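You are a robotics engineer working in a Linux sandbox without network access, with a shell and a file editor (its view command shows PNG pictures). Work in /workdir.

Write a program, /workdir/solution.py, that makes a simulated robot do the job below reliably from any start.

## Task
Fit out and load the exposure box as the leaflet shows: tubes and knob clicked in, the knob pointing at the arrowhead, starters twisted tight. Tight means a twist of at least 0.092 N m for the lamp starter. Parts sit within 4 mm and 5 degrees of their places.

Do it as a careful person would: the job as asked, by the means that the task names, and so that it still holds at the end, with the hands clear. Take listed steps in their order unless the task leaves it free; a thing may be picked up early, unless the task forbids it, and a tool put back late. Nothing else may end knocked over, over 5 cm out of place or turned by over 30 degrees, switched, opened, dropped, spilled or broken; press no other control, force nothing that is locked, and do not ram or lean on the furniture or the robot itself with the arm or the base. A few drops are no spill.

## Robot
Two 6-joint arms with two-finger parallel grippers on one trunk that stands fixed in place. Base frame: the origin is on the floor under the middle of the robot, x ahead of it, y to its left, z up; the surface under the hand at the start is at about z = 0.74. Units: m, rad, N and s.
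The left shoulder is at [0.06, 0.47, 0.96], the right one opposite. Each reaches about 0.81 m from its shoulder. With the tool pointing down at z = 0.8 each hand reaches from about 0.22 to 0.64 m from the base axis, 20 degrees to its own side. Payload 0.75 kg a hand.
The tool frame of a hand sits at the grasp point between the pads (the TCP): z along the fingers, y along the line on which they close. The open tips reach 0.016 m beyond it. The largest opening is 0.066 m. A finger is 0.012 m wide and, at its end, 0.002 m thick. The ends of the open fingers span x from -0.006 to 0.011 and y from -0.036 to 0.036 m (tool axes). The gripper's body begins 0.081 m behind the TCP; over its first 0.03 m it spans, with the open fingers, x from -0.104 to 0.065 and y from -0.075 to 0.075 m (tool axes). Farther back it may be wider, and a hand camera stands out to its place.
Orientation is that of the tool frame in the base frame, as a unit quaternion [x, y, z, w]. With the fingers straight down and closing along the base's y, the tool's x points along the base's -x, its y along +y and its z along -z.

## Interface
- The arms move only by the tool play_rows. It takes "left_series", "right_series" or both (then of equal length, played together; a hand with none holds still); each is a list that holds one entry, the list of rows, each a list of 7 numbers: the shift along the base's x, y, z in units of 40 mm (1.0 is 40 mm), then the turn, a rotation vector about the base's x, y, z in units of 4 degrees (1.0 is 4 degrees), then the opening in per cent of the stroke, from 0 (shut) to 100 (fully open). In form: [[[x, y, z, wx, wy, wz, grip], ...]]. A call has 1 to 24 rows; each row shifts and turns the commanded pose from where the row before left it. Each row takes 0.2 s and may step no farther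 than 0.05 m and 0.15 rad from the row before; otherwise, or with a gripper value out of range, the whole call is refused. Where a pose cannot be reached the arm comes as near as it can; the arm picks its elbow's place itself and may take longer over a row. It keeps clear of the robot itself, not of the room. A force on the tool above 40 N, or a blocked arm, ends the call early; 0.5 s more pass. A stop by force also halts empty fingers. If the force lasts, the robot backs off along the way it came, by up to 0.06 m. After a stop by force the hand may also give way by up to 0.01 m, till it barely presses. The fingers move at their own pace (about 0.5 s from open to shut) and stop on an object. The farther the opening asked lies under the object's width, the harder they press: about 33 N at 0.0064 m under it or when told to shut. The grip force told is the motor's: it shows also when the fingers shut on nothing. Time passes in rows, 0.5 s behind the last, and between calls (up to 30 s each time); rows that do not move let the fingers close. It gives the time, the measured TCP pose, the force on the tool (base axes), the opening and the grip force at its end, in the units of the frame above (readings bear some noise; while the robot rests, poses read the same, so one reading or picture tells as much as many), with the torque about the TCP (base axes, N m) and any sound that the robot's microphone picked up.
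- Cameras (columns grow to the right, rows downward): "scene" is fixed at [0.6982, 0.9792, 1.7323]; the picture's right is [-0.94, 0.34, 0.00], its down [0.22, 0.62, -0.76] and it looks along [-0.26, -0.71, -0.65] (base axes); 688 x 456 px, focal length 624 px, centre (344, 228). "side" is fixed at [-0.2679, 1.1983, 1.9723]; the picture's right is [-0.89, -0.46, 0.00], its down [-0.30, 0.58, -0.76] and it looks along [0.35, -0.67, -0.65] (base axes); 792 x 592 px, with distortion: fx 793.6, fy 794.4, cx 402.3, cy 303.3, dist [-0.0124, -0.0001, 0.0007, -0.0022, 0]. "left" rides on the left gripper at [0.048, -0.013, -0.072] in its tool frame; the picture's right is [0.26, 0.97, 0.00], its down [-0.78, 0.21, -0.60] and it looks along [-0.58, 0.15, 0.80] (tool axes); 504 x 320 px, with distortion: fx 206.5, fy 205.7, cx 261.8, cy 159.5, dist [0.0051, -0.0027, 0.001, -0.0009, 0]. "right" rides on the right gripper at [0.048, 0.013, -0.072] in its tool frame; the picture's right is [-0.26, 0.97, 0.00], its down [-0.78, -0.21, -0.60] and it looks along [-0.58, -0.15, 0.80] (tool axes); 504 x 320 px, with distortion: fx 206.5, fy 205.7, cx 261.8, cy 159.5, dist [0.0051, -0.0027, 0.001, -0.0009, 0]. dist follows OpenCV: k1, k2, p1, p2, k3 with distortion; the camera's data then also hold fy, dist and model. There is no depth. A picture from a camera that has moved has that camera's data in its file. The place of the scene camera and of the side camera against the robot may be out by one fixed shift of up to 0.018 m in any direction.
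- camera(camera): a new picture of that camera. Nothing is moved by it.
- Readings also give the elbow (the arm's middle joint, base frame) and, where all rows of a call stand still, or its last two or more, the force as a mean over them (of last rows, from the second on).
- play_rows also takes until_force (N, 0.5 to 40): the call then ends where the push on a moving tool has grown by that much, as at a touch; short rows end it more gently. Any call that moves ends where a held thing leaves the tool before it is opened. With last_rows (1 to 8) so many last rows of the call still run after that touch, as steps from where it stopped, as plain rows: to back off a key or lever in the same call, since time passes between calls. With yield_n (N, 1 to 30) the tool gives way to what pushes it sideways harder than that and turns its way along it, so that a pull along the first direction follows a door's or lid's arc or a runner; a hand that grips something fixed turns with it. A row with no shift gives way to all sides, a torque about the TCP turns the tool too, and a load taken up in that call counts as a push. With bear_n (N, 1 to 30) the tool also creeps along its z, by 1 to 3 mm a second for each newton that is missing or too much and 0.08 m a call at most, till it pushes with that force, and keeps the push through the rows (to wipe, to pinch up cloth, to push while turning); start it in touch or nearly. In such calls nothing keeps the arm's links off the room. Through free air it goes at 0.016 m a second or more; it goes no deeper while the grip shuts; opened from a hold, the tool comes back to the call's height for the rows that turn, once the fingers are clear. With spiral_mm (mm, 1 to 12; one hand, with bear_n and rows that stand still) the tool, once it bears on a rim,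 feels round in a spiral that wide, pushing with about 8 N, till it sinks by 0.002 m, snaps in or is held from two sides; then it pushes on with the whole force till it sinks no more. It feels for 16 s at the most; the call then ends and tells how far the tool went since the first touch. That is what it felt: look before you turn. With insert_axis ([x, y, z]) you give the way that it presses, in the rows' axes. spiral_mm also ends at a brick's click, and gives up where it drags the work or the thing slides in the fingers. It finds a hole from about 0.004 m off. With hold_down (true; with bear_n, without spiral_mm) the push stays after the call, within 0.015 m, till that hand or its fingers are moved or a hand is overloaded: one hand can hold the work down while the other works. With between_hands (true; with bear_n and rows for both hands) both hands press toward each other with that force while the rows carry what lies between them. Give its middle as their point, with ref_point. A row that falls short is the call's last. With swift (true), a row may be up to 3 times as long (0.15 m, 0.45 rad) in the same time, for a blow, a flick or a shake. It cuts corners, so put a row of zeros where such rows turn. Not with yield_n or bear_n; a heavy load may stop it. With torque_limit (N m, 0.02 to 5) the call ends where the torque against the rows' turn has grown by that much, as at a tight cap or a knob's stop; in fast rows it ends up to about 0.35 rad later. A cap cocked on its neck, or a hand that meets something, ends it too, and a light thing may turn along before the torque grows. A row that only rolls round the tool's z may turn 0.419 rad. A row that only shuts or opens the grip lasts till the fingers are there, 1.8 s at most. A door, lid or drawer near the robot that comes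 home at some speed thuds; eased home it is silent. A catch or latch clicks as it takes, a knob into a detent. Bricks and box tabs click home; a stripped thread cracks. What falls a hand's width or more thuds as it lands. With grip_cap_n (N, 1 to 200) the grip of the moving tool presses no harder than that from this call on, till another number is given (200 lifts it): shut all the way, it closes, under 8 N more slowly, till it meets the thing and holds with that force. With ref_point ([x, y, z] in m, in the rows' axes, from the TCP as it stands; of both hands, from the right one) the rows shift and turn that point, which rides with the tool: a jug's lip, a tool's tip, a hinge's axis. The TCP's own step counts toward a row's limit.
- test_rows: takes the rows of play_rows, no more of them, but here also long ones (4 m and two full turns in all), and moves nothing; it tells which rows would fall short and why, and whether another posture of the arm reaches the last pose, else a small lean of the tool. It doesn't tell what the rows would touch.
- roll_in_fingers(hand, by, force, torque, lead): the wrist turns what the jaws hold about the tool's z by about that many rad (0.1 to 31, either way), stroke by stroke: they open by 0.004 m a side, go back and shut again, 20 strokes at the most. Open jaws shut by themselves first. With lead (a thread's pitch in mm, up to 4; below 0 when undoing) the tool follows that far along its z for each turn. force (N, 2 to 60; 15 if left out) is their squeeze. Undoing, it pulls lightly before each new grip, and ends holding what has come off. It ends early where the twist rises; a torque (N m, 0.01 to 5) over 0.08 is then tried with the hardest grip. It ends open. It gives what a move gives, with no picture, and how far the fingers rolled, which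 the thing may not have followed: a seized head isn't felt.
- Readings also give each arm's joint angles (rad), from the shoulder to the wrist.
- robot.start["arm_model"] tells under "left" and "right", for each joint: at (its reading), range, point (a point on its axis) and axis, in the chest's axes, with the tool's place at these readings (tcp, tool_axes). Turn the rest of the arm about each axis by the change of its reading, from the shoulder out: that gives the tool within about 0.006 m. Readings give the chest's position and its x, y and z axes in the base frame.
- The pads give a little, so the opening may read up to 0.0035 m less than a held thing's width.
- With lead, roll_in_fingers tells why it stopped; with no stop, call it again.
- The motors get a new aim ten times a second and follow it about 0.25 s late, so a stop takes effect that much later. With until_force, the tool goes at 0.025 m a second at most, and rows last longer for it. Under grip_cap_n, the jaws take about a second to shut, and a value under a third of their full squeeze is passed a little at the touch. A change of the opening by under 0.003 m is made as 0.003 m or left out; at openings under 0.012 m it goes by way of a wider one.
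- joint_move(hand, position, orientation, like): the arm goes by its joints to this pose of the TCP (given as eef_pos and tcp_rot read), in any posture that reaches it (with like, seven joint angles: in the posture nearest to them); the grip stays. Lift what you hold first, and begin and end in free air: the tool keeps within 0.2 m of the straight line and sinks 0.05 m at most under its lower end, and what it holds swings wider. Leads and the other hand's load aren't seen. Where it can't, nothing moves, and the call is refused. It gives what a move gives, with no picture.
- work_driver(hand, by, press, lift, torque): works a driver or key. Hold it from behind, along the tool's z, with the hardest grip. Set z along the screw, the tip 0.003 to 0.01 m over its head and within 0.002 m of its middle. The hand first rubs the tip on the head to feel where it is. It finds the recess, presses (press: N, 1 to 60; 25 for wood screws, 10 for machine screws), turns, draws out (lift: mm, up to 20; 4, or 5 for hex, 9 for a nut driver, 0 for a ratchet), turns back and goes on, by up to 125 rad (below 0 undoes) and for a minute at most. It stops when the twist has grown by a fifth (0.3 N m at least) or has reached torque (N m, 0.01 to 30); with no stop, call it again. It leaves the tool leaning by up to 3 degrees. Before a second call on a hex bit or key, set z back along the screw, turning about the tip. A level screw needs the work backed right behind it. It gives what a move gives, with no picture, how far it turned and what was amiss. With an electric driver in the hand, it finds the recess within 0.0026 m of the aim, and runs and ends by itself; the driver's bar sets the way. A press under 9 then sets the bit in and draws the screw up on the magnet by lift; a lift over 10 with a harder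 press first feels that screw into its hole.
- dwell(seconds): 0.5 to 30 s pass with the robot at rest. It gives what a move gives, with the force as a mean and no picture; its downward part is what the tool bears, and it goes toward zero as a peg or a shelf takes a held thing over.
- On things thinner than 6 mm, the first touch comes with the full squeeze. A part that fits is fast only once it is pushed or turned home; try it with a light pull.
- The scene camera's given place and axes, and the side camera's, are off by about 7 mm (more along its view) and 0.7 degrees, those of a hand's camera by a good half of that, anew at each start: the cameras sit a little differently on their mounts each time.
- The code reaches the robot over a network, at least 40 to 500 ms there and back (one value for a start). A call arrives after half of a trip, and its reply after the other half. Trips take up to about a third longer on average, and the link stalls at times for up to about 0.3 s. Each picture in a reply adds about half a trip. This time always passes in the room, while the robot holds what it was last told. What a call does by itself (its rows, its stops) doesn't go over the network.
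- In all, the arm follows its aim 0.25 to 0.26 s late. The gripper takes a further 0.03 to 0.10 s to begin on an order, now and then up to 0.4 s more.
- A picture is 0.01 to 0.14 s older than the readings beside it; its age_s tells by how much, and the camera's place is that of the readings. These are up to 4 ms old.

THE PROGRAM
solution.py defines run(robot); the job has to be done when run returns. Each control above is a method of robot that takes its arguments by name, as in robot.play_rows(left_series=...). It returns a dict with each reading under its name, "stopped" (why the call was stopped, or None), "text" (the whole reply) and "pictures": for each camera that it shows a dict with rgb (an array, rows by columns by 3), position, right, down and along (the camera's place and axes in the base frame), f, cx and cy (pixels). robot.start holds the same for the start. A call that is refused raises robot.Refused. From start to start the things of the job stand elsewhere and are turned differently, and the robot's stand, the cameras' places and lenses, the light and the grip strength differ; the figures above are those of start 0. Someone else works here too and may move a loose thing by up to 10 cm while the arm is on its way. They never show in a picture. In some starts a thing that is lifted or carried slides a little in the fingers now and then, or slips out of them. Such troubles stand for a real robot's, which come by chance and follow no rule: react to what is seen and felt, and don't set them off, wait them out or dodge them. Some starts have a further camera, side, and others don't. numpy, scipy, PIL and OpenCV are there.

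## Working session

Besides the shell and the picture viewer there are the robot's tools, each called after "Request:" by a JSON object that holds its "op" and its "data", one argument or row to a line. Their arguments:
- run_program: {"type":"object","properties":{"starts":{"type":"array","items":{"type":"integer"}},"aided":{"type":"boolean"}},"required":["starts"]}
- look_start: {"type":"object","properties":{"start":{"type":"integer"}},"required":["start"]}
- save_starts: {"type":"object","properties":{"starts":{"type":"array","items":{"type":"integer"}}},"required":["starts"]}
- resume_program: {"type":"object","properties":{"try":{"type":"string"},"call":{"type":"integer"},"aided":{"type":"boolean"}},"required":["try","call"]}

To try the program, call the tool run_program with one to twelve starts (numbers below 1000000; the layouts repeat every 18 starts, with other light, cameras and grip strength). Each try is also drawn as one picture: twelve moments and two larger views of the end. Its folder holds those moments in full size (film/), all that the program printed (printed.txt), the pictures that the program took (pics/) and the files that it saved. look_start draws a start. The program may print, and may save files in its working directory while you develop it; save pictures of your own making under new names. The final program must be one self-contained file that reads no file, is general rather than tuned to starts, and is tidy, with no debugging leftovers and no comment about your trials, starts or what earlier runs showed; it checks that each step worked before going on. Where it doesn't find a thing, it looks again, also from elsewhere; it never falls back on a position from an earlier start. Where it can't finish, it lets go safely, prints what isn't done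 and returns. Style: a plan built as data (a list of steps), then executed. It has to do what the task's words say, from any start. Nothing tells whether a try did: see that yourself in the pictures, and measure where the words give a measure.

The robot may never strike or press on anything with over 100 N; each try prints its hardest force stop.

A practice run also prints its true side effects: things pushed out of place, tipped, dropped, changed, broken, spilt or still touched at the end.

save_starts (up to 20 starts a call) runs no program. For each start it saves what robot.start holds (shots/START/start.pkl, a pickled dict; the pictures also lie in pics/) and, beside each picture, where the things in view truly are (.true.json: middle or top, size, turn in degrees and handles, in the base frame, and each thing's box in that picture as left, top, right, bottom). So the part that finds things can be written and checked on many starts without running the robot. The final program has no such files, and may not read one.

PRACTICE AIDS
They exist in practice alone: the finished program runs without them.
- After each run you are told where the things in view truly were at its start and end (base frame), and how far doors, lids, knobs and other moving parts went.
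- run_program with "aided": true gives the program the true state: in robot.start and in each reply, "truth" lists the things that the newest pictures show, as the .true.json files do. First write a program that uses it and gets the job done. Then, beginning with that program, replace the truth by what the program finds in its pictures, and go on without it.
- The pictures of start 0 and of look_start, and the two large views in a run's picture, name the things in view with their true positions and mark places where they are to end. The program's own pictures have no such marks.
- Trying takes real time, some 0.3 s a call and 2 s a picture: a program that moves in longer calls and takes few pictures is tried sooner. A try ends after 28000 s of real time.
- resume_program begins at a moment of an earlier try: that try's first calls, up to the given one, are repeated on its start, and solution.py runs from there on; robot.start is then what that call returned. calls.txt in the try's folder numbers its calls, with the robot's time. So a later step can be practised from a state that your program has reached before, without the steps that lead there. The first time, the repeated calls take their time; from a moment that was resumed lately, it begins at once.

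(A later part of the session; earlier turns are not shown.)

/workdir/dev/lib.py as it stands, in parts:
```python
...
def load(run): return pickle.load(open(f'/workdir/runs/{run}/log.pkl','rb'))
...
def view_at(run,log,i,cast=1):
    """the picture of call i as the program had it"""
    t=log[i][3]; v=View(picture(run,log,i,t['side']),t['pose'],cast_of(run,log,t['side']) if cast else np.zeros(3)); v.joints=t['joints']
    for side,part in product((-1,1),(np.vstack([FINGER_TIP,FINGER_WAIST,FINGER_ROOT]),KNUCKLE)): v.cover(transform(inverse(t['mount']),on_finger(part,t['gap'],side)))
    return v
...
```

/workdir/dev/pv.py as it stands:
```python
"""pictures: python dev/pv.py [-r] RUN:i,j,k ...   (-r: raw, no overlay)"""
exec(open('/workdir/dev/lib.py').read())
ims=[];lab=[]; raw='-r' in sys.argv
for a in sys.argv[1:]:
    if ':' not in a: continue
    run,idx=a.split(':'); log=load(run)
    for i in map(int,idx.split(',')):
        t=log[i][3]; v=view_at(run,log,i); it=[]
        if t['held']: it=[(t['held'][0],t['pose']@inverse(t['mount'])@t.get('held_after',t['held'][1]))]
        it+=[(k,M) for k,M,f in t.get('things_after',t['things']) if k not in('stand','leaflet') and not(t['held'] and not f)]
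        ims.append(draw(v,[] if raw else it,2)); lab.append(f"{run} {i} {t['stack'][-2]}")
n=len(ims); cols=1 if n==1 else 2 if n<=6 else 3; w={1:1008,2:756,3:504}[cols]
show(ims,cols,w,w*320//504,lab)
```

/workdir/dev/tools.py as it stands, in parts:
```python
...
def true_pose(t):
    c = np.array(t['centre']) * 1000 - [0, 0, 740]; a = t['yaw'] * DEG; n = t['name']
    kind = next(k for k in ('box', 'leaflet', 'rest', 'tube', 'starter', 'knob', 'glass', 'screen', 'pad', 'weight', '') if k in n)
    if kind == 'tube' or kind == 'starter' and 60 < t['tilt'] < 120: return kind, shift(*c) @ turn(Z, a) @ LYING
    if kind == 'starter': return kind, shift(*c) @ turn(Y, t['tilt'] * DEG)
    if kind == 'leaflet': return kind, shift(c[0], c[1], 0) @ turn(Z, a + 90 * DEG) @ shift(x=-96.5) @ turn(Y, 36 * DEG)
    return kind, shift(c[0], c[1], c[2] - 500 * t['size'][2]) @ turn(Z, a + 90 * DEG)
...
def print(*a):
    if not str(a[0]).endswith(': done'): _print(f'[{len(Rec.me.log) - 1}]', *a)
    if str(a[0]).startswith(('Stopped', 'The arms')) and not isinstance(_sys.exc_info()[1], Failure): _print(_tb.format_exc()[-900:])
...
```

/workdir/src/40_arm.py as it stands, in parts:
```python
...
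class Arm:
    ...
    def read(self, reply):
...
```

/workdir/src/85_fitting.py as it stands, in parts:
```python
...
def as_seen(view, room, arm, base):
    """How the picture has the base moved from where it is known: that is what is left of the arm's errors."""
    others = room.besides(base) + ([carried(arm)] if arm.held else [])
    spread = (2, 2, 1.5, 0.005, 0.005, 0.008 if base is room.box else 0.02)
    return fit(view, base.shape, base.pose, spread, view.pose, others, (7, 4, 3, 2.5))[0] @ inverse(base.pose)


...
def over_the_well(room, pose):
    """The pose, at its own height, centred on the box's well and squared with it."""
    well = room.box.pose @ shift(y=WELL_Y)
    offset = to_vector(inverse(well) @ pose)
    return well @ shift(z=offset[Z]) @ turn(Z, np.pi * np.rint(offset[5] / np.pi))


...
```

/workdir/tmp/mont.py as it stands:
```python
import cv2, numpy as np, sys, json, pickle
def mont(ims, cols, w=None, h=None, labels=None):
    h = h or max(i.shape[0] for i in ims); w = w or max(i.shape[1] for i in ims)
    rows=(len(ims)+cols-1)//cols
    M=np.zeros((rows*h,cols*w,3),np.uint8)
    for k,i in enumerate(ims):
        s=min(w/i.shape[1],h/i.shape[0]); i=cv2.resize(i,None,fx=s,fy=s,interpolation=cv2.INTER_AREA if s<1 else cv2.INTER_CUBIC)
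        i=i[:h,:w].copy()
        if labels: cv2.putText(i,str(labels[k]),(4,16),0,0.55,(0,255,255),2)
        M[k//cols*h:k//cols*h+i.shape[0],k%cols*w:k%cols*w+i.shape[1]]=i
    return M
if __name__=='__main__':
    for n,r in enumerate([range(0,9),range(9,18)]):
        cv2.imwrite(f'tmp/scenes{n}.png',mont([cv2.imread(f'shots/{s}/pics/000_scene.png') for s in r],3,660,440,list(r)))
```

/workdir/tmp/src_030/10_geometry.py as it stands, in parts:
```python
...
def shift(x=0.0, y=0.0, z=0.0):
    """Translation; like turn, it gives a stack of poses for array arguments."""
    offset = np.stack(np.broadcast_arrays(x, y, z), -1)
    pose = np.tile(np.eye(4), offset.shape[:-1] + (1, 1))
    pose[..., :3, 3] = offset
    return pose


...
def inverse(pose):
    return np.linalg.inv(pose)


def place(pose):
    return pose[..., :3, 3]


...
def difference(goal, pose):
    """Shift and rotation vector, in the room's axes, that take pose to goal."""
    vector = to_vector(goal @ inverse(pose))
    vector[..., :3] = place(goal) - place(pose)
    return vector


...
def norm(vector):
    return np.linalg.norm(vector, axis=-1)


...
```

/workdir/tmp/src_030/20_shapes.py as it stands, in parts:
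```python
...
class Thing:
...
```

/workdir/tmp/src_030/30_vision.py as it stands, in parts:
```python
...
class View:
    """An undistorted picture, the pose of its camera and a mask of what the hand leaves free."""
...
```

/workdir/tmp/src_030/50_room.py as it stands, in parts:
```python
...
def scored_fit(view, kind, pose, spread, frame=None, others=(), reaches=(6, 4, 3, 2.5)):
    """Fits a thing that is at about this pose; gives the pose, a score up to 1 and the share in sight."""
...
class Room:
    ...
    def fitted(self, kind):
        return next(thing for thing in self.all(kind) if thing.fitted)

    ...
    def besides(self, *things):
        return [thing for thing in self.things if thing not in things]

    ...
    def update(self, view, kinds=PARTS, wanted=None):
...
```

```bash
cd /workdir; cat tmp/t120.py; python dev/tr.py 033_start223 centring; python - <<'E'
import pickle
log=pickle.load(open('/workdir/runs/033_start223/log.pkl','rb'))
for e in log[::-1]:
    if e[2].get('truth'):
        for t in e[2]['truth']: print(t)
        break
E
```

```text
exec(open('/workdir/dev/lib.py').read())
np.set_printoptions(precision=1)
# true pad / screen offsets at the end of each step
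for run in sorted(os.listdir('/workdir/runs')):
    if run<'027' or run[:3]=='029': continue
    try: log=load(run)
    except Exception: continue
    T={};o=run[4:]+' ';last=None
    for i,(n,kw,r,t) in enumerate(log):
        if t.get('step')!=last and last in('screen','pad','weight 1','weight 2'):
            b=np.array(T['box']['centre'][:2])*1000+(0,49)
            o+=f"| {last}: "+' '.join(f"{k[0]}{(np.array(T[k]['centre'][:2])*1000-b).round().astype(int)}" for k in(('screen',) if last=='screen' else ('screen','pad')))
        last=t.get('step')
        for x in r.get('truth',[]): T[true_pose(x)[0]]=x
        if 'centre_in' in t.get('stack',[]) and 'grip' in t['stack'] and t['held']: o+=f" (drop {place(t['pose']@t['held'][1])[2]-(51 if t['held'][0]=='screen' else 53):.0f})"
    print(o)
424 r look>travel (378.7,33.3,197.6) err(-2.7,1.5,-2.2)
425 r true_up>look
426 r look>travel (348.5,-9.8,198.7) err(0.5,-1.9,-3.3)
427 r true_up>look
428 r look>travel (374.5,-56.4,200.1) err(1.4,-1.5,-1.7)
429 r true_up>look seen(0.2,-0.3,-0.0) misfit -1.4 -2.3 -0.5 | 0.2 -0.3 0.4 misfit -0.8 -1.7 -0.7 | 0.1 0.0 0.3 misfit -1.0 -1.5 -0.7 | 0.2 -0.1 0.3 misfit -1.6 -2.3 -0.0 | -0.1 0.5 -0.3 misfit 0.3 -1.9 -2.0 | 0.8 0.2 -0.4 misfit -1.1 -1.6 -1.1 | 0.3 0.2 -0.3
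430 r clear_hands>grip (374.4,-56.6,200.3) F(5,10,-1) g61.7
431 r clear_hands>glide (373.3,-57.4,241.6) err(-1.2,-0.8,1.3) F(-1,-1,-7) g61.7
432 r make_way>travel (317.9,-465.5,314.3) err(-0.3,-0.3,-1.9)
{'name': 'framed glass', 'centre': [0.385, 0.049, 0.795], 'size': [0.208, 0.156, 0.018], 'yaw': -90.0, 'tilt': 0, 'foot_top_z': [0.786, 0.804]}
{'name': 'pink coated screen', 'centre': [0.383, 0.047, 0.805], 'size': [0.179, 0.127, 0.028], 'yaw': -90.0, 'tilt': 0, 'foot_top_z': [0.791, 0.819]}
{'name': 'pressure pad', 'centre': [0.384, 0.047, 0.818], 'size': [0.138, 0.086, 0.05], 'yaw': -90.0, 'tilt': 0, 'foot_top_z': [0.793, 0.843]}
{'name': 'red ring weight', 'centre': [0.383, 0.006, 0.824], 'size': [0.044, 0.044, 0.02], 'yaw': 85.0, 'tilt': 0, 'foot_top_z': [0.814, 0.834]}
{'name': 'red ring weight', 'centre': [0.383, 0.09, 0.824], 'size': [0.044, 0.044, 0.02], 'yaw': -95.0, 'tilt': 0, 'foot_top_z': [0.814, 0.834]}
{'name': 'lamp tube', 'centre': [0.385, 0.05, 0.762], 'size': [0.136, 0.016, 0.016], 'yaw': 90.0, 'tilt': 13, 'foot_top_z': [0.752, 0.772]}
{'name': 'lamp starter', 'centre': [0.395, -0.092, 0.78], 'size': [0.021, 0.021, 0.036], 'yaw': 157.0, 'tilt': 0, 'foot_top_z': [0.762, 0.798]}
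{'name': 'lamp tube', 'centre': [0.427, 0.05, 0.762], 'size': [0.136, 0.016, 0.016], 'yaw': -90.0, 'tilt': 17, 'foot_top_z': [0.752, 0.772]}
{'name': 'lamp starter', 'centre': [0.44, -0.092, 0.78], 'size': [0.021, 0.021, 0.036], 'yaw': -175.0, 'tilt': 0, 'foot_top_z': [0.762, 0.798]}
{'name': 'lamp tube', 'centre': [0.343, 0.05, 0.762], 'size': [0.136, 0.016, 0.016], 'yaw': 90.0, 'tilt': 20, 'foot_top_z': [0.752, 0.772]}
{'name': 'lamp starter', 'centre': [0.35, -0.092, 0.78], 'size': [0.021, 0.021, 0.036], 'yaw': -147.0, 'tilt': 0, 'foot_top_z': [0.762, 0.798]}
{'name': 'timer knob', 'centre': [0.327, -0.133, 0.783], 'size': [0.03, 0.03, 0.017], 'yaw': -89.0, 'tilt': 0, 'foot_top_z': [0.774, 0.791]}
{'name': 'tube rest', 'centre': [0.467, -0.312, 0.746], 'size': [0.1, 0.103, 0.012], 'yaw': -74.0, 'tilt': 0, 'foot_top_z': [0.74, 0.752]}
```

```bash
cd /workdir; cat > tmp/t124.py <<'E'
exec(open('/workdir/dev/lib.py').read())
np.set_printoptions(precision=2)
R={}
for run in sorted(os.listdir('/workdir/runs')):
    if run<'028': continue
    try: log=load(run)
    except Exception: continue
    T={}
    for i,(n,kw,r,t) in enumerate(log):
        for x in r.get('truth',[]): T[true_pose(x)[0]]=x
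        if 'misfit' in t and t['step']!='centring':
            k=t['thing'][0]; e=t['misfit'][:3].copy()
            if k in('glass','screen'):
                b=np.array(T['box']['centre'][:2])*1000+(0,49); e[:2]-=np.array(T[k]['centre'][:2])*1000-b
            if k in('tube','starter','knob','glass','screen') and norm(e)<6: R.setdefault(k,[]).append(e)
for k,v in R.items(): print(k,len(v),np.mean(v,0),np.median(v,0),np.std(v,0))
print(T['box'])
E
python tmp/t124.py; cat dev/boxgeo.py | head -40
```

```text
tube 72 [ 0.09 -0.59 -0.43] [ 0.08 -0.95 -0.36] [0.19 0.95 0.46]
starter 71 [ 0.07  0.03 -1.14] [ 0.02  0.03 -1.15] [0.19 0.14 0.38]
knob 23 [ 0.07 -0.04 -0.88] [ 0.38 -0.11 -0.85] [0.57 0.21 0.3 ]
glass 23 [-0.36  0.3   0.36] [-0.34  0.46  0.23] [0.65 0.85 1.47]
screen 24 [ 0.04  0.07 -0.49] [-0.01  0.06 -0.8 ] [0.51 0.68 1.38]
{'name': 'exposure box', 'centre': [0.385, 0.051, 0.767], 'size': [0.318, 0.168, 0.054], 'yaw': -90.0, 'tilt': 0, 'foot_top_z': [0.74, 0.794]}
from vis0 import *
G0=dict(hw=.084,y0=-.159,y1=-.061,y2=.159,top=.054,rim=.005,ledge=.046,notch=.04,wx=.068,wy=.094,floor=.004,pan=.034,phw=.084,
 sx0=-.036,sx1=.008,sx2=.052,sy=-.095,ro=.0148,ri=.011,rz=.001,kx=-.055,ky=-.132,kr=.003,kz=.012,cp=.036,cw=.011,b0=.069,b1=.076,bz=.03,j0=.058,j1=.066,jz=.022,jw=.0085,sz=.01,cx=0.0,cy=0.0)
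def boxshape(G,counts=None):
    g=type('G',(),G); yc=(g.y1+g.y2)/2; hl=(g.y2-g.y1)/2; B=[];C=[]
    B.append(((-g.phw,g.y0,0),(g.phw,g.y1,g.pan),'teal')); B.append(((-g.wx,yc-g.wy,0),(g.wx,yc+g.wy,g.floor),'floor'))
    for s in(-1,1):
        B.append(((s*g.wx,g.y1,0),(s*g.hw,g.y2,g.ledge),'teal')); B.append(((-g.wx,yc+s*g.wy,0),(g.wx,yc+s*hl,g.ledge),'teal'))
        B.append(((-g.hw,yc+s*(hl-g.rim),g.ledge),(g.hw,yc+s*hl,g.top),'teal'))
        for t in(-1,1): B.append(((s*(g.hw-g.rim),yc+t*g.notch,g.ledge),(s*g.hw,yc+t*(hl-g.rim),g.top),'teal'))
        for x in(-g.cp+g.cx,g.cx,g.cp+g.cx):
            y=yc+g.cy
            B.append(((x-g.cw,y+s*g.b0,g.floor),(x+g.cw,y+s*g.b1,g.bz),'white')); B.append(((x-g.jw,y+s*g.j0,g.floor),(x+g.jw,y+s*g.j1,g.sz),'white'))
            for t in(-1,1): B.append(((x+t*g.jw,y+s*g.j0,g.floor),(x+t*g.cw,y+s*g.j1,g.jz),'white'))
    for x in(g.sx0,g.sx1,g.sx2):
        C.append((x,g.sy,g.pan+g.rz-.0005,g.pan+g.rz,g.ro,'white')); C.append((x,g.sy,g.pan+g.rz-.0005,g.pan+g.rz+1e-5,g.ri,'hole'))
    C.append((g.kx,g.ky,g.pan,g.pan+g.kz,g.kr,'steel'))
    return Shape(B,C,counts=counts)
def rough_fingers(v):
    dark=(cv2.GaussianBlur(v.rgb.max(2),(0,0),1)<85)&(v.cls['teal']<0.5)&(v.cls['table']+v.cls['wood']<0.8)
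    dark=cv2.morphologyEx(dark.astype(np.uint8),cv2.MORPH_OPEN,np.ones((5,5)))
    v.free=1-cv2.dilate(dark,np.ones((7,7))).astype(np.float32)
```

```bash
cd /workdir; cat > tmp/t125.py <<'E'
exec(open('/workdir/dev/lib.py').read())
np.set_printoptions(precision=2)
A=[];P=[]
for run in sorted(os.listdir('/workdir/runs')):
    if run<'028': continue
    try: log=load(run)
    except Exception: continue
    for i,(n,kw,r,t) in enumerate(log):
        if t.get('step')=='centring' and any('misfit' in x for x in t.get('notes',[])):
            M=np.array([[float(v) for v in x.split()[1:] if v!='|'] for x in t['notes'] if 'misfit' in x])
            T={}
            for e in log[:i+1]:
                for x in e[2].get('truth',[]): T[true_pose(x)[0]]=x
            b=np.array(T['box']['centre'][:2])*1000+(0,49)
            M[:3,:2]-=np.array(T['pad']['centre'][:2])*1000-b; M[3:6,:2]-=np.array(T['screen']['centre'][:2])*1000-b
            A.append(M[:6,:3]); cams=[e[3] for e in log[i-6:i+1] if e[0]=='camera'][-3:]
            P.append([np.r_[place(c['pose'])-np.r_[b,0],c['pose'][:3,2]] for c in cams]); 
            if run[:3]=='033': print(run,i,cams[0]['side'],M[:6,1])
A=np.array(A); print(A.mean(0)); print(A.std(0)); print(np.mean(P,0))
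E
python tmp/t125.py; python dev/pv.py 033_start223:425,427,429
```

```text
033_start217 444 right [-0.5  0.3  0.9  0.2  0.9  5.4]
033_start217 475 left [0.  0.6 1.8 0.2 1.  3. ]
033_start219 487 left [ 0.   1.1  1.7 -0.1  0.6  2. ]
033_start219 515 left [-0.8  0.   0.5 -1.6  0.9 -0.9]
033_start219 542 left [ 0.1  1.2  1.8 -0.6  1.   1.4]
033_start220 534 left [ 0.5  0.9  1.7 -1.1  0.6  0. ]
033_start221 525 left [-0.2  0.7  1.6 -1.7  1.   1.5]
033_start223 429 right [0.7 1.3 1.5 0.7 1.1 1.4]
033_start224 483 left [0.8 1.3 2.1 0.7 0.6 3.1]
033_start224 516 left [ 0.5  1.2  1.7 -0.5  0.6  2. ]
[[-0.38 -0.08 -0.83]
 [ 0.15  0.61 -0.31]
 [-0.22  1.23 -0.87]
 [-0.13 -0.38 -0.82]
 [ 0.63  0.56 -0.82]
 [ 0.09  1.55 -1.05]]
[[0.58 0.47 0.71]
 [0.66 0.78 0.89]
 [0.57 0.74 0.79]
 [0.55 0.75 0.55]
 [0.84 0.45 0.59]
 [0.45 1.31 0.63]]
[[   0.54   18.39  276.6     0.     -0.39   -0.91]
 [ -60.67  -68.97  272.24    0.47    0.05   -0.86]
 [  -7.12 -118.31  277.12    0.04    0.39   -0.9 ]]
```

View /workdir/tmp/a.png

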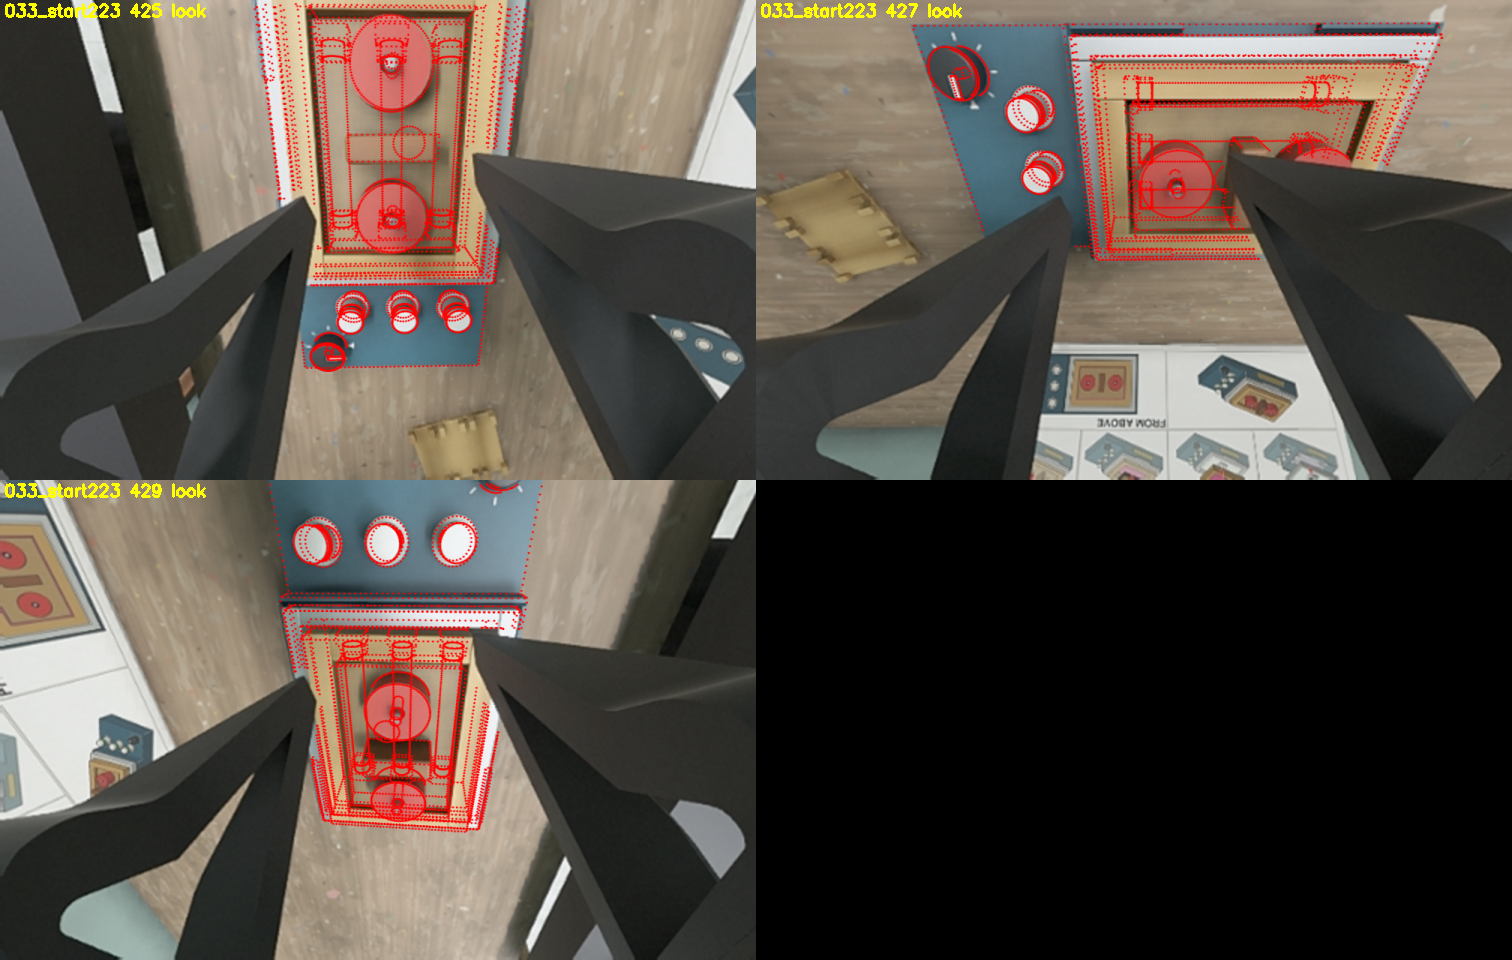

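```bash
cd /workdir; sed -n '80,200p' dev/lib.py; cat dev/pv.py
```

```text
            for side,part in product((-1,1),(np.vstack([FINGER_TIP,FINGER_WAIST,FINGER_ROOT]),KNUCKLE)): v.cover(transform(inverse(t['mount']),on_finger(part,t['gap'],side)))
            yield i,v,t,[Thing(k,W@M) for k,M in map(true_pose,r['truth']) if k in SHAPES]

def view_at(run,log,i,cast=1):
    """the picture of call i as the program had it"""
    t=log[i][3]; v=View(picture(run,log,i,t['side']),t['pose'],cast_of(run,log,t['side']) if cast else np.zeros(3)); v.joints=t['joints']
    for side,part in product((-1,1),(np.vstack([FINGER_TIP,FINGER_WAIST,FINGER_ROOT]),KNUCKLE)): v.cover(transform(inverse(t['mount']),on_finger(part,t['gap'],side)))
    return v
def world(log):
    """true -> estimated world"""
    return [t['box'] for *_,t in log if 'box' in t][0]@inverse([true_pose(t)[1] for e in log for t in e[2].get('truth',[]) if 'box' in t['name']][0])

def replay_view(a,run,log,i):
    """Arm.view of the present code on a logged picture"""
    t=log[i][3]; a.joints,a.gap=t['joints'],t['gap']
    class R:
        @staticmethod
        def camera(camera): return dict(pictures={camera:picture(run,log,i,camera)})
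    a.robot=R; return a.view()
def stored(kind,*whats):
    if not hasattr(stored,'D'): stored.D=pickle.load(open('/workdir/tmp/views.pkl','rb'))
    for d in stored.D:
        if d['kind']==kind and d['what'] in whats:
            v=View(dict(d['pic'],rgb=cv2.imread(d['file'])[:,:,::-1].copy()),d['pose'],d['cast'])
            for side,part in product((-1,1),(np.vstack([FINGER_TIP,FINGER_WAIST,FINGER_ROOT]),KNUCKLE)): v.cover(transform(inverse(d['mount']),on_finger(part,d['gap'],side)))
            yield d,v
def err_of(P,M):
    """error of P against truth M in the truth's axes (mm, deg), modulo half turns"""
    e=to_vector(inverse(M)@P)
    if abs(e[5])>2: e=to_vector(inverse(M)@P@turn(Z,np.pi))
    return e*[1,1,1,1/DEG,1/DEG,1/DEG]
def from_ck(path):
    _,As,R=pickle.load(open(path,'rb')); arms=[]
    for d in As:
        a=Arm.__new__(Arm); a.__dict__.update(d); a.held=a.held and Thing(**a.held); a.grasp=a.grasp and Grasp(**a.grasp); arms.append(a)
    room=Room(); room.__dict__.update(R); room.things=[Thing(**t) for t in room.things]
    return arms,room
"""pictures: python dev/pv.py [-r] RUN:i,j,k ...   (-r: raw, no overlay)"""
exec(open('/workdir/dev/lib.py').read())
ims=[];lab=[]; raw='-r' in sys.argv
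for a in sys.argv[1:]:
    if ':' not in a: continue
    run,idx=a.split(':'); log=load(run)
    for i in map(int,idx.split(',')):
        t=log[i][3]; v=view_at(run,log,i); it=[]
        if t['held']: it=[(t['held'][0],t['pose']@inverse(t['mount'])@t.get('held_after',t['held'][1]))]
        it+=[(k,M) for k,M,f in t.get('things_after',t['things']) if k not in('stand','leaflet') and not(t['held'] and not f)]
        ims.append(draw(v,[] if raw else it,2)); lab.append(f"{run} {i} {t['stack'][-2]}")
n=len(ims); cols=1 if n==1 else 2 if n<=6 else 3; w={1:1008,2:756,3:504}[cols]
show(ims,cols,w,w*320//504,lab)
```

```bash
cd /workdir; cat > tmp/t126.py <<'E'
exec(open('/workdir/dev/lib.py').read())
np.set_printoptions(precision=2)
D=[]
for run in sorted(os.listdir('/workdir/runs')):
    if run<'028': continue
    try: log=load(run)
    except Exception: continue
    for i,(n,kw,r,t) in enumerate(log):
        if t.get('step')=='centring' and any('misfit' in x for x in t.get('notes',[])):
            T={}
            for e in log[:i+1]:
                for x in e[2].get('truth',[]): T[true_pose(x)[0]]=x
            b=np.array(T['box']['centre'][:2])*1000+(0,49)
            idx=[k for k in range(i-6,i+1) if log[k][0]=='camera'][-3:]
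            V=[view_at(run,log,k) for k in idx]
            for v in V: v.rgb=v.rgb.astype(np.float32)
            D.append(dict(run=run,i=i,things=log[idx[0]][3]['things'],views=[v.__dict__ for v in V],true=[np.array(T[k]['centre'][:2])*1000-b for k in('pad','screen')]))
pickle.dump(D,open('/workdir/tmp/centring.pkl','wb')); print(len(D))
E
python tmp/t126.py; ls -la tmp/centring.pkl
cat > tmp/t127.py <<'E'
exec(open('/workdir/dev/lib.py').read())
np.set_printoptions(precision=2)
from multiprocessing import Pool
D=pickle.load(open('/workdir/tmp/centring.pkl','rb'))
class A: held=None
def mk(d):
    v=View.__new__(View); v.__dict__.update(d); return v
def variant(name,room,thing,goal,view):
    moved,others=as_seen(view,room,A,room.box),room.besides(thing)
    spread={'now':(3,3,2,.02,.02,.08),'flat':(3,3,2,.003,.003,.08),'pinned':(3,3,.3,.003,.003,.08),'pinned-':(3,3,.3,.003,.003,.08)}[name]
    dz=shift(z=-0.6*(name=='pinned-'))
    starts=(moved@dz@goal,thing.pose) if name=='now' else (moved@dz@goal,moved@dz@thing.pose)
    res=[scored_fit(view,thing.kind,p,spread,None,others,(9,6,4,3,2.5)) for p in starts]
    pose=max(res,key=lambda r:r[1])[0]
    return difference(inverse(moved)@pose,goal)
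N=['now','flat','pinned','pinned-']
def job(d):
    room=Room(); room.things=[Thing(*t) for t in d['things']]; V=[mk(v) for v in d['views']]
    out=[]
    for name in N:
        o=[]
        for k,tr in zip(('pad','screen'),d['true']):
            th=room.fitted(k); g=over_the_well(room,th.pose)
            o.append([variant(name,room,th,g,v)[:3]-np.r_[tr,0] for v in V])
        out.append(o)
    return out
R=np.array(Pool(2).map(job,D))
for n,name in enumerate(N):
    print(name)
    for k in range(2): print('  per view y',R[:,n,k,:,1].mean(0),R[:,n,k,:,1].std(0),'x',R[:,n,k,:,0].mean(0),R[:,n,k,:,0].std(0),' mean',R[:,n,k].mean((0,1)),R[:,n,k].mean(1).std(0))
E
time python tmp/t127.py
```

```text
33
-rw-r--r-- 1 agent agent 447211477 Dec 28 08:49 tmp/centring.pkl
now
  per view y [-0.08  0.45  1.05] [0.46 0.94 0.71] x [-0.39  0.04 -0.24] [0.58 0.73 0.51]  mean [-0.2   0.47 -0.56] [0.45 0.59 0.65]
  per view y [-0.39  0.68  1.4 ] [0.76 0.79 0.98] x [-0.13  0.6   0.07] [0.55 0.85 0.42]  mean [ 0.18  0.56 -0.81] [0.49 0.51 0.3 ]
flat
  per view y [-0.02  0.46  0.91] [0.44 0.87 0.82] x [-0.36  0.13 -0.2 ] [0.6  0.77 0.47]  mean [-0.14  0.45 -0.54] [0.48 0.59 0.65]
  per view y [-0.4   0.56  1.05] [0.78 0.43 1.12] x [-0.11  0.65  0.08] [0.54 0.83 0.43]  mean [ 0.21  0.4  -0.78] [0.48 0.54 0.29]
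pinned
  per view y [-0.    0.5   0.56] [0.46 0.53 0.67] x [-0.39  0.15 -0.18] [0.66 0.5  0.48]  mean [-0.14  0.35 -0.07] [0.46 0.48 0.05]
  per view y [-0.11  0.47  0.89] [0.81 0.45 1.09] x [-0.24  0.58 -0.05] [0.59 0.86 0.43]  mean [ 0.1   0.42 -0.15] [0.51 0.52 0.06]
pinned-
  per view y [-0.04  0.69  0.91] [0.44 0.46 0.63] x [-0.39  0.28 -0.17] [0.63 0.51 0.48]  mean [-0.1   0.52 -0.61] [0.45 0.43 0.05]
  per view y [-0.35  0.56  1.14] [0.78 0.44 1.01] x [-0.14  0.67  0.06] [0.56 0.82 0.43]  mean [ 0.19  0.45 -0.64] [0.48 0.48 0.07]
real	1m21.302s
user	2m27.347s
sys	0m0.875s
```

```bash
cd /workdir; rm tmp/centring.pkl; df -h /workdir | tail -1; du -sh runs
```

```text
/dev/vda        252G  4.9G   77G   7% /
3.2G	runs
```

Request:
{"op": "run_program", "data": {
  "starts": [5006,5008,5010,5015,5017,5018],
  "aided": true
}}

```text
start 5006: the program ran to its end; ended at 1173 s after 572 calls; force stops 0; side effects: none; picture: runs/034_start5006/film.png
truly, at the start (base frame, m): framed glass middle [0.612, 0.403, 0.749], turned 145.0 degrees; pink coated screen middle [0.369, 0.373, 0.754], turned -78.0 degrees; pressure pad middle [0.335, -0.187, 0.765], turned -88.0 degrees; red ring weight middle [0.337, -0.34, 0.75], turned -173.0 degrees; red ring weight middle [0.38, -0.439, 0.75], turned -30.0 degrees; lamp tube middle [0.552, -0.25, 0.753], turned -68.0 degrees; lamp starter middle [0.464, -0.145, 0.75], turned 67.0 degrees; lamp tube middle [0.586, -0.237, 0.753], turned -68.0 degrees; lamp starter middle [0.421, -0.289, 0.75], turned 151.0 degrees; lamp tube middle [0.619, -0.223, 0.753], turned -68.0 degrees; lamp starter middle [0.49, -0.242, 0.758], turned -97.0 degrees; timer knob middle [0.509, -0.367, 0.748], turned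 -20.0 degrees; exposure box middle [0.485, 0.051, 0.767], turned -90.0 degrees; tube rest middle [0.586, -0.237, 0.746], turned -68.0 degrees
truly, at the end (base frame, m): framed glass middle [0.486, 0.099, 0.795], turned -90.0 degrees; pink coated screen middle [0.485, 0.101, 0.805], turned -90.0 degrees; pressure pad middle [0.486, 0.099, 0.818], turned -91.0 degrees; red ring weight middle [0.486, 0.141, 0.824], turned -142.0 degrees; red ring weight middle [0.486, 0.057, 0.824], turned 163.0 degrees; lamp tube middle [0.443, 0.1, 0.762], turned 90.0 degrees; lamp starter middle [0.54, -0.042, 0.78], turned 112.0 degrees; lamp tube middle [0.485, 0.1, 0.762], turned 90.0 degrees; lamp starter middle [0.45, -0.042, 0.78], turned 180.0 degrees; lamp tube middle [0.527, 0.1, 0.762], turned 90.0 degrees; lamp starter middle [0.495, -0.042, 0.78], turned -159.0 degrees; timer knob middle [0.427, -0.083, 0.783], turned -90.0 degrees
[533] weight 2, attempt 1: the weight slipped from the fingers
time 1172.8 cpu 75 calls 573

start 5008: the program ran to its end; ended at 910 s after 527 calls; force stops 0; side effects: none; picture: runs/034_start5008/film.png
truly, at the start (base frame, m): framed glass middle [0.597, 0.402, 0.749], turned -150.0 degrees; pink coated screen middle [0.339, 0.363, 0.754], turned -167.0 degrees; pressure pad middle [0.309, -0.197, 0.765], turned -85.0 degrees; red ring weight middle [0.33, -0.334, 0.75], turned -65.0 degrees; red ring weight middle [0.431, -0.359, 0.75], turned -107.0 degrees; lamp tube middle [0.494, -0.267, 0.753], turned -89.0 degrees; lamp starter middle [0.42, -0.144, 0.75], turned 40.0 degrees; lamp tube middle [0.53, -0.266, 0.753], turned -89.0 degrees; lamp starter middle [0.398, -0.21, 0.75], turned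 73.0 degrees; lamp tube middle [0.566, -0.266, 0.753], turned -89.0 degrees; lamp starter middle [0.425, -0.271, 0.75], turned -132.0 degrees; timer knob middle [0.332, -0.452, 0.748], turned 76.0 degrees; exposure box middle [0.435, 0.051, 0.767], turned -90.0 degrees; tube rest middle [0.531, -0.266, 0.746], turned -89.0 degrees; exposure leaflet middle [0.728, 0.049, 0.873], turned -86.0 degrees
truly, at the end (base frame, m): framed glass middle [0.434, 0.101, 0.795], turned -90.0 degrees; pink coated screen middle [0.435, 0.099, 0.805], turned 90.0 degrees; pressure pad middle [0.436, 0.099, 0.818], turned -91.0 degrees; red ring weight middle [0.438, 0.141, 0.824], turned -68.0 degrees; red ring weight middle [0.435, 0.057, 0.824], turned 140.0 degrees; lamp tube middle [0.477, 0.1, 0.762], turned -90.0 degrees; lamp starter middle [0.49, -0.042, 0.78], turned 176.0 degrees; lamp tube middle [0.435, 0.1, 0.762], turned -90.0 degrees; lamp starter middle [0.445, -0.042, 0.78], turned -154.0 degrees; lamp tube middle [0.393, 0.1, 0.762], turned -90.0 degrees; lamp starter middle [0.4, -0.042, 0.78], turned 71.0 degrees; timer knob middle [0.377, -0.083, 0.783], turned -90.0 degrees; tube rest middle [0.53, -0.266, 0.746], turned -90.0 degrees
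time 910.3 cpu 77 calls 528

start 5010: the program ran to its end; ended at 1084 s after 596 calls; force stops 0; side effects: none; picture: runs/034_start5010/film.png
truly, at the start (base frame, m): framed glass middle [0.701, 0.44, 0.749], turned 157.0 degrees; pink coated screen middle [0.417, 0.521, 0.754], turned 114.0 degrees; pressure pad middle [0.343, -0.192, 0.765], turned 106.0 degrees; red ring weight middle [0.539, -0.321, 0.75], turned -105.0 degrees; red ring weight middle [0.337, 0.077, 0.75], turned -70.0 degrees; lamp tube middle [0.554, -0.2, 0.753], turned -86.0 degrees; lamp starter middle [0.442, -0.133, 0.75], turned 56.0 degrees; lamp tube middle [0.59, -0.197, 0.753], turned -86.0 degrees; lamp starter middle [0.596, -0.1, 0.75], turned -173.0 degrees; lamp tube middle [0.689, -0.226, 0.748], turned 93.0 degrees; lamp starter middle [0.494, -0.23, 0.75], turned 98.0 degrees; timer knob middle [0.44, -0.292, 0.748], turned 98.0 degrees; exposure box middle [0.485, 0.101, 0.767], turned -90.0 degrees
truly, at the end (base frame, m): framed glass middle [0.484, 0.15, 0.795], turned -90.0 degrees; pink coated screen middle [0.486, 0.152, 0.805], turned -90.0 degrees; pressure pad middle [0.486, 0.149, 0.818], turned 90.0 degrees; red ring weight middle [0.485, 0.107, 0.824], turned -52.0 degrees; red ring weight middle [0.486, 0.191, 0.824], turned -83.0 degrees; lamp tube middle [0.527, 0.151, 0.762], turned 90.0 degrees; lamp starter middle [0.495, 0.009, 0.78], turned 79.0 degrees; lamp tube middle [0.485, 0.151, 0.762], turned -90.0 degrees; lamp starter middle [0.54, 0.009, 0.78], turned 79.0 degrees; lamp tube middle [0.443, 0.151, 0.762], turned 90.0 degrees; lamp starter middle [0.45, 0.009, 0.78], turned 176.0 degrees; timer knob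 middle [0.427, -0.032, 0.783], turned -90.0 degrees
[81] tube 1, attempt 1: the fingers did not shut on the tube
time 1084.2 cpu 81 calls 597

start 5015: the program ran to its end; ended at 1124 s after 638 calls; force stops 0; side effects: none; picture: runs/034_start5015/film.png
truly, at the start (base frame, m): framed glass middle [0.66, 0.432, 0.749], turned 13.0 degrees; pink coated screen middle [0.417, 0.383, 0.754], turned -75.0 degrees; pressure pad middle [0.353, -0.217, 0.765], turned -2.0 degrees; red ring weight middle [0.326, -0.421, 0.75], turned 73.0 degrees; red ring weight middle [0.461, -0.309, 0.75], turned -157.0 degrees; lamp tube middle [0.55, -0.211, 0.753], turned -100.0 degrees; lamp starter middle [0.424, -0.123, 0.75], turned 28.0 degrees; lamp tube middle [0.585, -0.217, 0.753], turned -100.0 degrees; lamp starter middle [0.545, -0.106, 0.75], turned -171.0 degrees; lamp tube middle [0.621, -0.223, 0.753], turned -100.0 degrees; lamp starter middle [0.449, -0.194, 0.758], turned -88.0 degrees; timer knob middle [0.344, -0.319, 0.748], turned 178.0 degrees; exposure box middle [0.485, 0.101, 0.767], turned -90.0 degrees; tube rest middle [0.586, -0.217, 0.746], turned -100.0 degrees
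truly, at the end (base frame, m): framed glass middle [0.485, 0.15, 0.795], turned -90.0 degrees; pink coated screen middle [0.485, 0.151, 0.805], turned -90.0 degrees; pressure pad middle [0.485, 0.152, 0.818], turned -89.0 degrees; red ring weight middle [0.485, 0.194, 0.824], turned 127.0 degrees; red ring weight middle [0.486, 0.11, 0.824], turned -126.0 degrees; lamp tube middle [0.527, 0.15, 0.762], turned -90.0 degrees; lamp starter middle [0.495, 0.008, 0.78], turned 163.0 degrees; lamp tube middle [0.485, 0.15, 0.762], turned -90.0 degrees; lamp starter middle [0.54, 0.008, 0.78], turned -135.0 degrees; lamp tube middle [0.443, 0.15, 0.762], turned -90.0 degrees; lamp starter middle [0.45, 0.008, 0.78], turned -45.0 degrees; timer knob middle [0.427, -0.033, 0.783], turned -89.0 degrees
[371] starter 3, attempt 1: the starter is not in its socket
time 1123.6 cpu 83 calls 639

start 5017: the program ran to its end; ended at 1212 s after 579 calls; force stops 0; side effects: none; picture: runs/034_start5017/film.png
truly, at the start (base frame, m): framed glass middle [0.651, 0.489, 0.749], turned 70.0 degrees; pink coated screen middle [0.426, 0.483, 0.754], turned -103.0 degrees; pressure pad middle [0.287, -0.179, 0.765], turned 83.0 degrees; red ring weight middle [0.274, -0.045, 0.75], turned 55.0 degrees; red ring weight middle [0.27, -0.313, 0.75], turned -101.0 degrees; lamp tube middle [0.498, -0.2, 0.753], turned -90.0 degrees; lamp starter middle [0.428, -0.106, 0.75], turned 155.0 degrees; lamp tube middle [0.534, -0.2, 0.753], turned -90.0 degrees; lamp starter middle [0.418, -0.188, 0.75], turned -179.0 degrees; lamp tube middle [0.631, -0.243, 0.748], turned 75.0 degrees; lamp starter middle [0.398, -0.251, 0.75], turned 135.0 degrees; timer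 knob middle [0.339, -0.316, 0.748], turned 22.0 degrees; exposure box middle [0.435, 0.101, 0.767], turned -90.0 degrees; tube rest middle [0.535, -0.2, 0.746], turned -90.0 degrees; exposure leaflet middle [0.731, 0.075, 0.873], turned -81.0 degrees
truly, at the end (base frame, m): framed glass middle [0.434, 0.149, 0.795], turned -91.0 degrees; pink coated screen middle [0.434, 0.149, 0.805], turned 90.0 degrees; pressure pad middle [0.435, 0.148, 0.818], turned 89.0 degrees; red ring weight middle [0.437, 0.19, 0.824], turned 50.0 degrees; red ring weight middle [0.434, 0.106, 0.824], turned -101.0 degrees; lamp tube middle [0.477, 0.149, 0.762], turned -90.0 degrees; lamp starter middle [0.489, 0.007, 0.78], turned 27.0 degrees; lamp tube middle [0.435, 0.149, 0.762], turned -90.0 degrees; lamp starter middle [0.444, 0.007, 0.78], turned -177.0 degrees; lamp tube middle [0.393, 0.149, 0.762], turned -90.0 degrees; lamp starter middle [0.399, 0.007, 0.78], turned -167.0 degrees; timer knob middle [0.376, -0.033, 0.783], turned -90.0 degrees
[472] pad, attempt 1: the pad slipped from the fingers
time 1211.7 cpu 84 calls 580

start 5018: the program ran to its end; ended at 1056 s after 556 calls; force stops 0; side effects: none; picture: runs/034_start5018/film.png
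truly, at the start (base frame, m): framed glass middle [0.602, 0.465, 0.749], turned -112.0 degrees; pink coated screen middle [0.399, 0.359, 0.754], turned -84.0 degrees; pressure pad middle [0.376, -0.213, 0.765], turned -84.0 degrees; red ring weight middle [0.304, -0.359, 0.75], turned -121.0 degrees; red ring weight middle [0.55, -0.378, 0.75], turned 98.0 degrees; lamp tube middle [0.544, -0.265, 0.753], turned -94.0 degrees; lamp starter middle [0.518, -0.151, 0.75], turned -7.0 degrees; lamp tube middle [0.58, -0.268, 0.753], turned -94.0 degrees; lamp starter middle [0.597, -0.167, 0.75], turned -17.0 degrees; lamp tube middle [0.616, -0.271, 0.753], turned -94.0 degrees; lamp starter middle [0.495, -0.247, 0.758], turned -71.0 degrees; timer knob middle [0.482, -0.412, 0.748], turned 150.0 degrees; exposure box middle [0.485, 0.051, 0.767], turned -90.0 degrees; tube rest middle [0.581, -0.268, 0.746], turned -94.0 degrees
truly, at the end (base frame, m): framed glass middle [0.486, 0.099, 0.795], turned -90.0 degrees; pink coated screen middle [0.485, 0.1, 0.805], turned -90.0 degrees; pressure pad middle [0.485, 0.099, 0.818], turned -91.0 degrees; red ring weight middle [0.486, 0.14, 0.824], turned -88.0 degrees; red ring weight middle [0.484, 0.058, 0.824], turned -49.0 degrees; lamp tube middle [0.527, 0.1, 0.762], turned -90.0 degrees; lamp starter middle [0.54, -0.042, 0.78], turned 124.0 degrees; lamp tube middle [0.485, 0.1, 0.762], turned -90.0 degrees; lamp starter middle [0.495, -0.042, 0.78], turned -158.0 degrees; lamp tube middle [0.443, 0.1, 0.762], turned -90.0 degrees; lamp starter middle [0.45, -0.042, 0.78], turned -168.0 degrees; timer knob middle [0.427, -0.083, 0.783], turned -90.0 degrees
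[505] weight 2, attempt 1: the weight slipped from the fingers
time 1055.8 cpu 78 calls 557
```

```bash
cd /workdir; python dev/tr.py 034_start5010 72 84; python dev/tr.py 034_start5015 348 385 | cut -c1-220
```

```text
72 l look>travel (278.1,60.7,210.3) err(-0.5,0.7,0.7)
73 l survey>look
74 l survey>travel (320.3,469.6,315.0) err(-0.6,1.8,0.6) leg ('right', 0, 16, 10, ([ 554., -201.,   13.]), ([310.,   5.,   9.]), False)
75 r hover>travel (554.0,-197.7,74.9) err(2.3,0.0,0.3)
76 r fetch>hover
77 r close_on>glide (553.2,-196.3,48.3) err(1.3,-0.5,0.5) F(5,2,3) g28.2
78 r settle>nudge (550.1,-195.2,49.1) err(-1.9,0.6,1.0) F(1,-0,-1) g28.2
79 r settle>nudge (552.8,-195.0,49.6) err(0.9,0.8,0.2) F(0,-1,-0) g28.2
80 r close_on>glide (551.7,-195.7,22.6) err(-0.3,0.1,-1.2) F(2,2,4) g28.2
81 r fetch>close_on>grip (553.2,-195.2,23.2) F(4,3,8) g19.8 SETBACK the fingers did not shut on the tube
82 r clear_hands>grip (553.7,-194.9,24.9) F(-0,1,1) g29.8
83 r clear_hands>glide (553.4,-194.5,63.9) err(-0.2,0.3,-1.0) F(-3,-2,-6) g30.1
84 r look>travel (420.4,63.4,222.8) err(-1.2,-2.3,-3.2)
348 l twist_tight>glide (495.7,9.0,108.3) err(0.1,0.0,0.2) F(-1,0,-6) g33.4 Tz-0.06 j6 -45
349 l  seen(-0.7,0.3,-0.1) misfit 0.5 -0.0 -1.1 | -0.1 0.3 0.1 leg ('right', 1, 21, 12, ([ 452., -194.,   17.]), ([452.,  10.,  40.]), True)
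350 l make_way>travel (321.2,473.8,311.4) err(-0.2,2.4,-2.2)
351 r hover>travel (454.1,-194.1,86.3) err(1.6,-0.5,-1.9)
352 r fetch>hover
353 r close_on>glide (452.2,-193.3,60.4) err(-0.7,-0.8,-2.0) F(-4,-3,2) g34.3
354 r close_on>glide (454.5,-191.9,41.1) err(1.6,0.7,2.8) F(3,2,4) g34.3
355 r fetch>close_on>grip (453.8,-191.6,40.6) F(2,0,6) g19.4
356 r lift_out>glide (454.0,-191.2,66.8) err(0.2,0.4,1.2) F(-2,-1,-6) g19.4 held(452.5,-192.2,43.1) true(451.8,-192.2,44.0) 0
357 r lower_into>travel (450.6,12.3,103.2) err(-2.4,1.1,5.0)
358 r lower_into>glide (451.5,10.1,79.6) err(-1.5,-1.1,-2.6) F(-4,-6,2) g19.4 held(450.2,8.8,55.9) true(449.6,8.8,58.0) 0
359 r lower_into>look_in_hand seen(-0.3,0.2,-0.7) inhand(0.0,-0.2,-0.9)(0.0,-1.0,-0.0) est-true(0.5,-0.3,-1.2) tilt0.0
360 r settle>nudge (452.6,11.5,79.5) err(0.4,0.4,-0.4) F(7,8,-1) g19.4 held(451.4,10.1,56.6) true(450.6,10.8,58.0) 1
361 r sinks_in>glide (453.2,13.6,72.9) err(0.3,1.7,3.3) F(-14,-18,1) g19.4 held(451.6,11.8,50.1) true(450.6,11.8,51.0) 1
362 r sinks_in>glide (452.8,12.0,65.7) err(-0.4,-1.6,-7.3) push9 F(-13,-15,3) g19.4 held(451.0,10.0,42.9) true(450.6,9.8,44.0) 2
363 r sinks_in>glide (454.2,13.2,66.0) err(1.3,1.3,3.4) F(6,10,-3) g19.4 held(452.5,11.2,43.2) true(451.6,10.8,44.0) 1
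364 r relax>glide (455.3,15.2,74.7) err(1.2,2.0,8.7) F(-10,-12,0) g19.4 held(453.7,13.3,51.9) true(453.6,12.8,52.0) 1
365 r twist_tight>let_go>grip (456.2,16.3,74.9) F(-0,-0,1) g33.4 Tz0.00 j6 5 held(454.6,14.5,52.1) true(444.6,3.8,43.0) 57
366 r let_go>glide (456.3,17.0,127.3) err(0.1,0.7,2.3) F(-2,-2,-7) g33.4
367 r twist_tight>travel (452.8,10.4,91.8) err(0.6,1.8,0.7) Tz0.06 j6 -81
368 r twist_tight seen(-0.2,0.3,1.5)
369 r settle>glide (451.3,9.0,83.9) err(-0.8,0.2,-0.6) F(6,7,3) g33.4
370 r twist_tight>glide (451.8,10.2,66.1) err(-0.3,1.4,3.6) F(4,5,2) g33.4 Tz0.03 j6 -83
371 r twist_tight>grip (451.3,9.8,63.7) F(-4,-3,2) g0.0 Tz-0.11 j6 -83 SETBACK the starter is not in its socket
372 r clear_hands>grip (449.9,8.6,59.9) F(-19,-17,1) g29.9
373 r clear_hands>glide (450.1,8.0,100.5) err(0.2,-0.7,0.6) F(2,1,-6) g29.9
374 r look>travel (432.5,61.6,236.4) err(3.4,-4.4,1.0)
375 r take_stock>look box 486.6 102.9
376 r look>travel (429.6,-191.1,164.9) err(0.8,1.4,-1.2)
377 r take_stock>look
379 r look>travel (473.1,-196.5,187.9) err(-2.2,-0.9,-1.4)
380 r choose>look_for>look
381 r look>travel (452.6,-216.7,189.0) err(2.1,0.6,-0.3)
382 r choose>look_for>look leg ('right', 20, 21, 0, ([ 548., -130.,   10.]), ([ 480., -505.,   10.]), False)
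384 r hover>travel (543.8,-126.6,73.2) err(1.8,-2.7,2.7)
385 r fetch>hover
```

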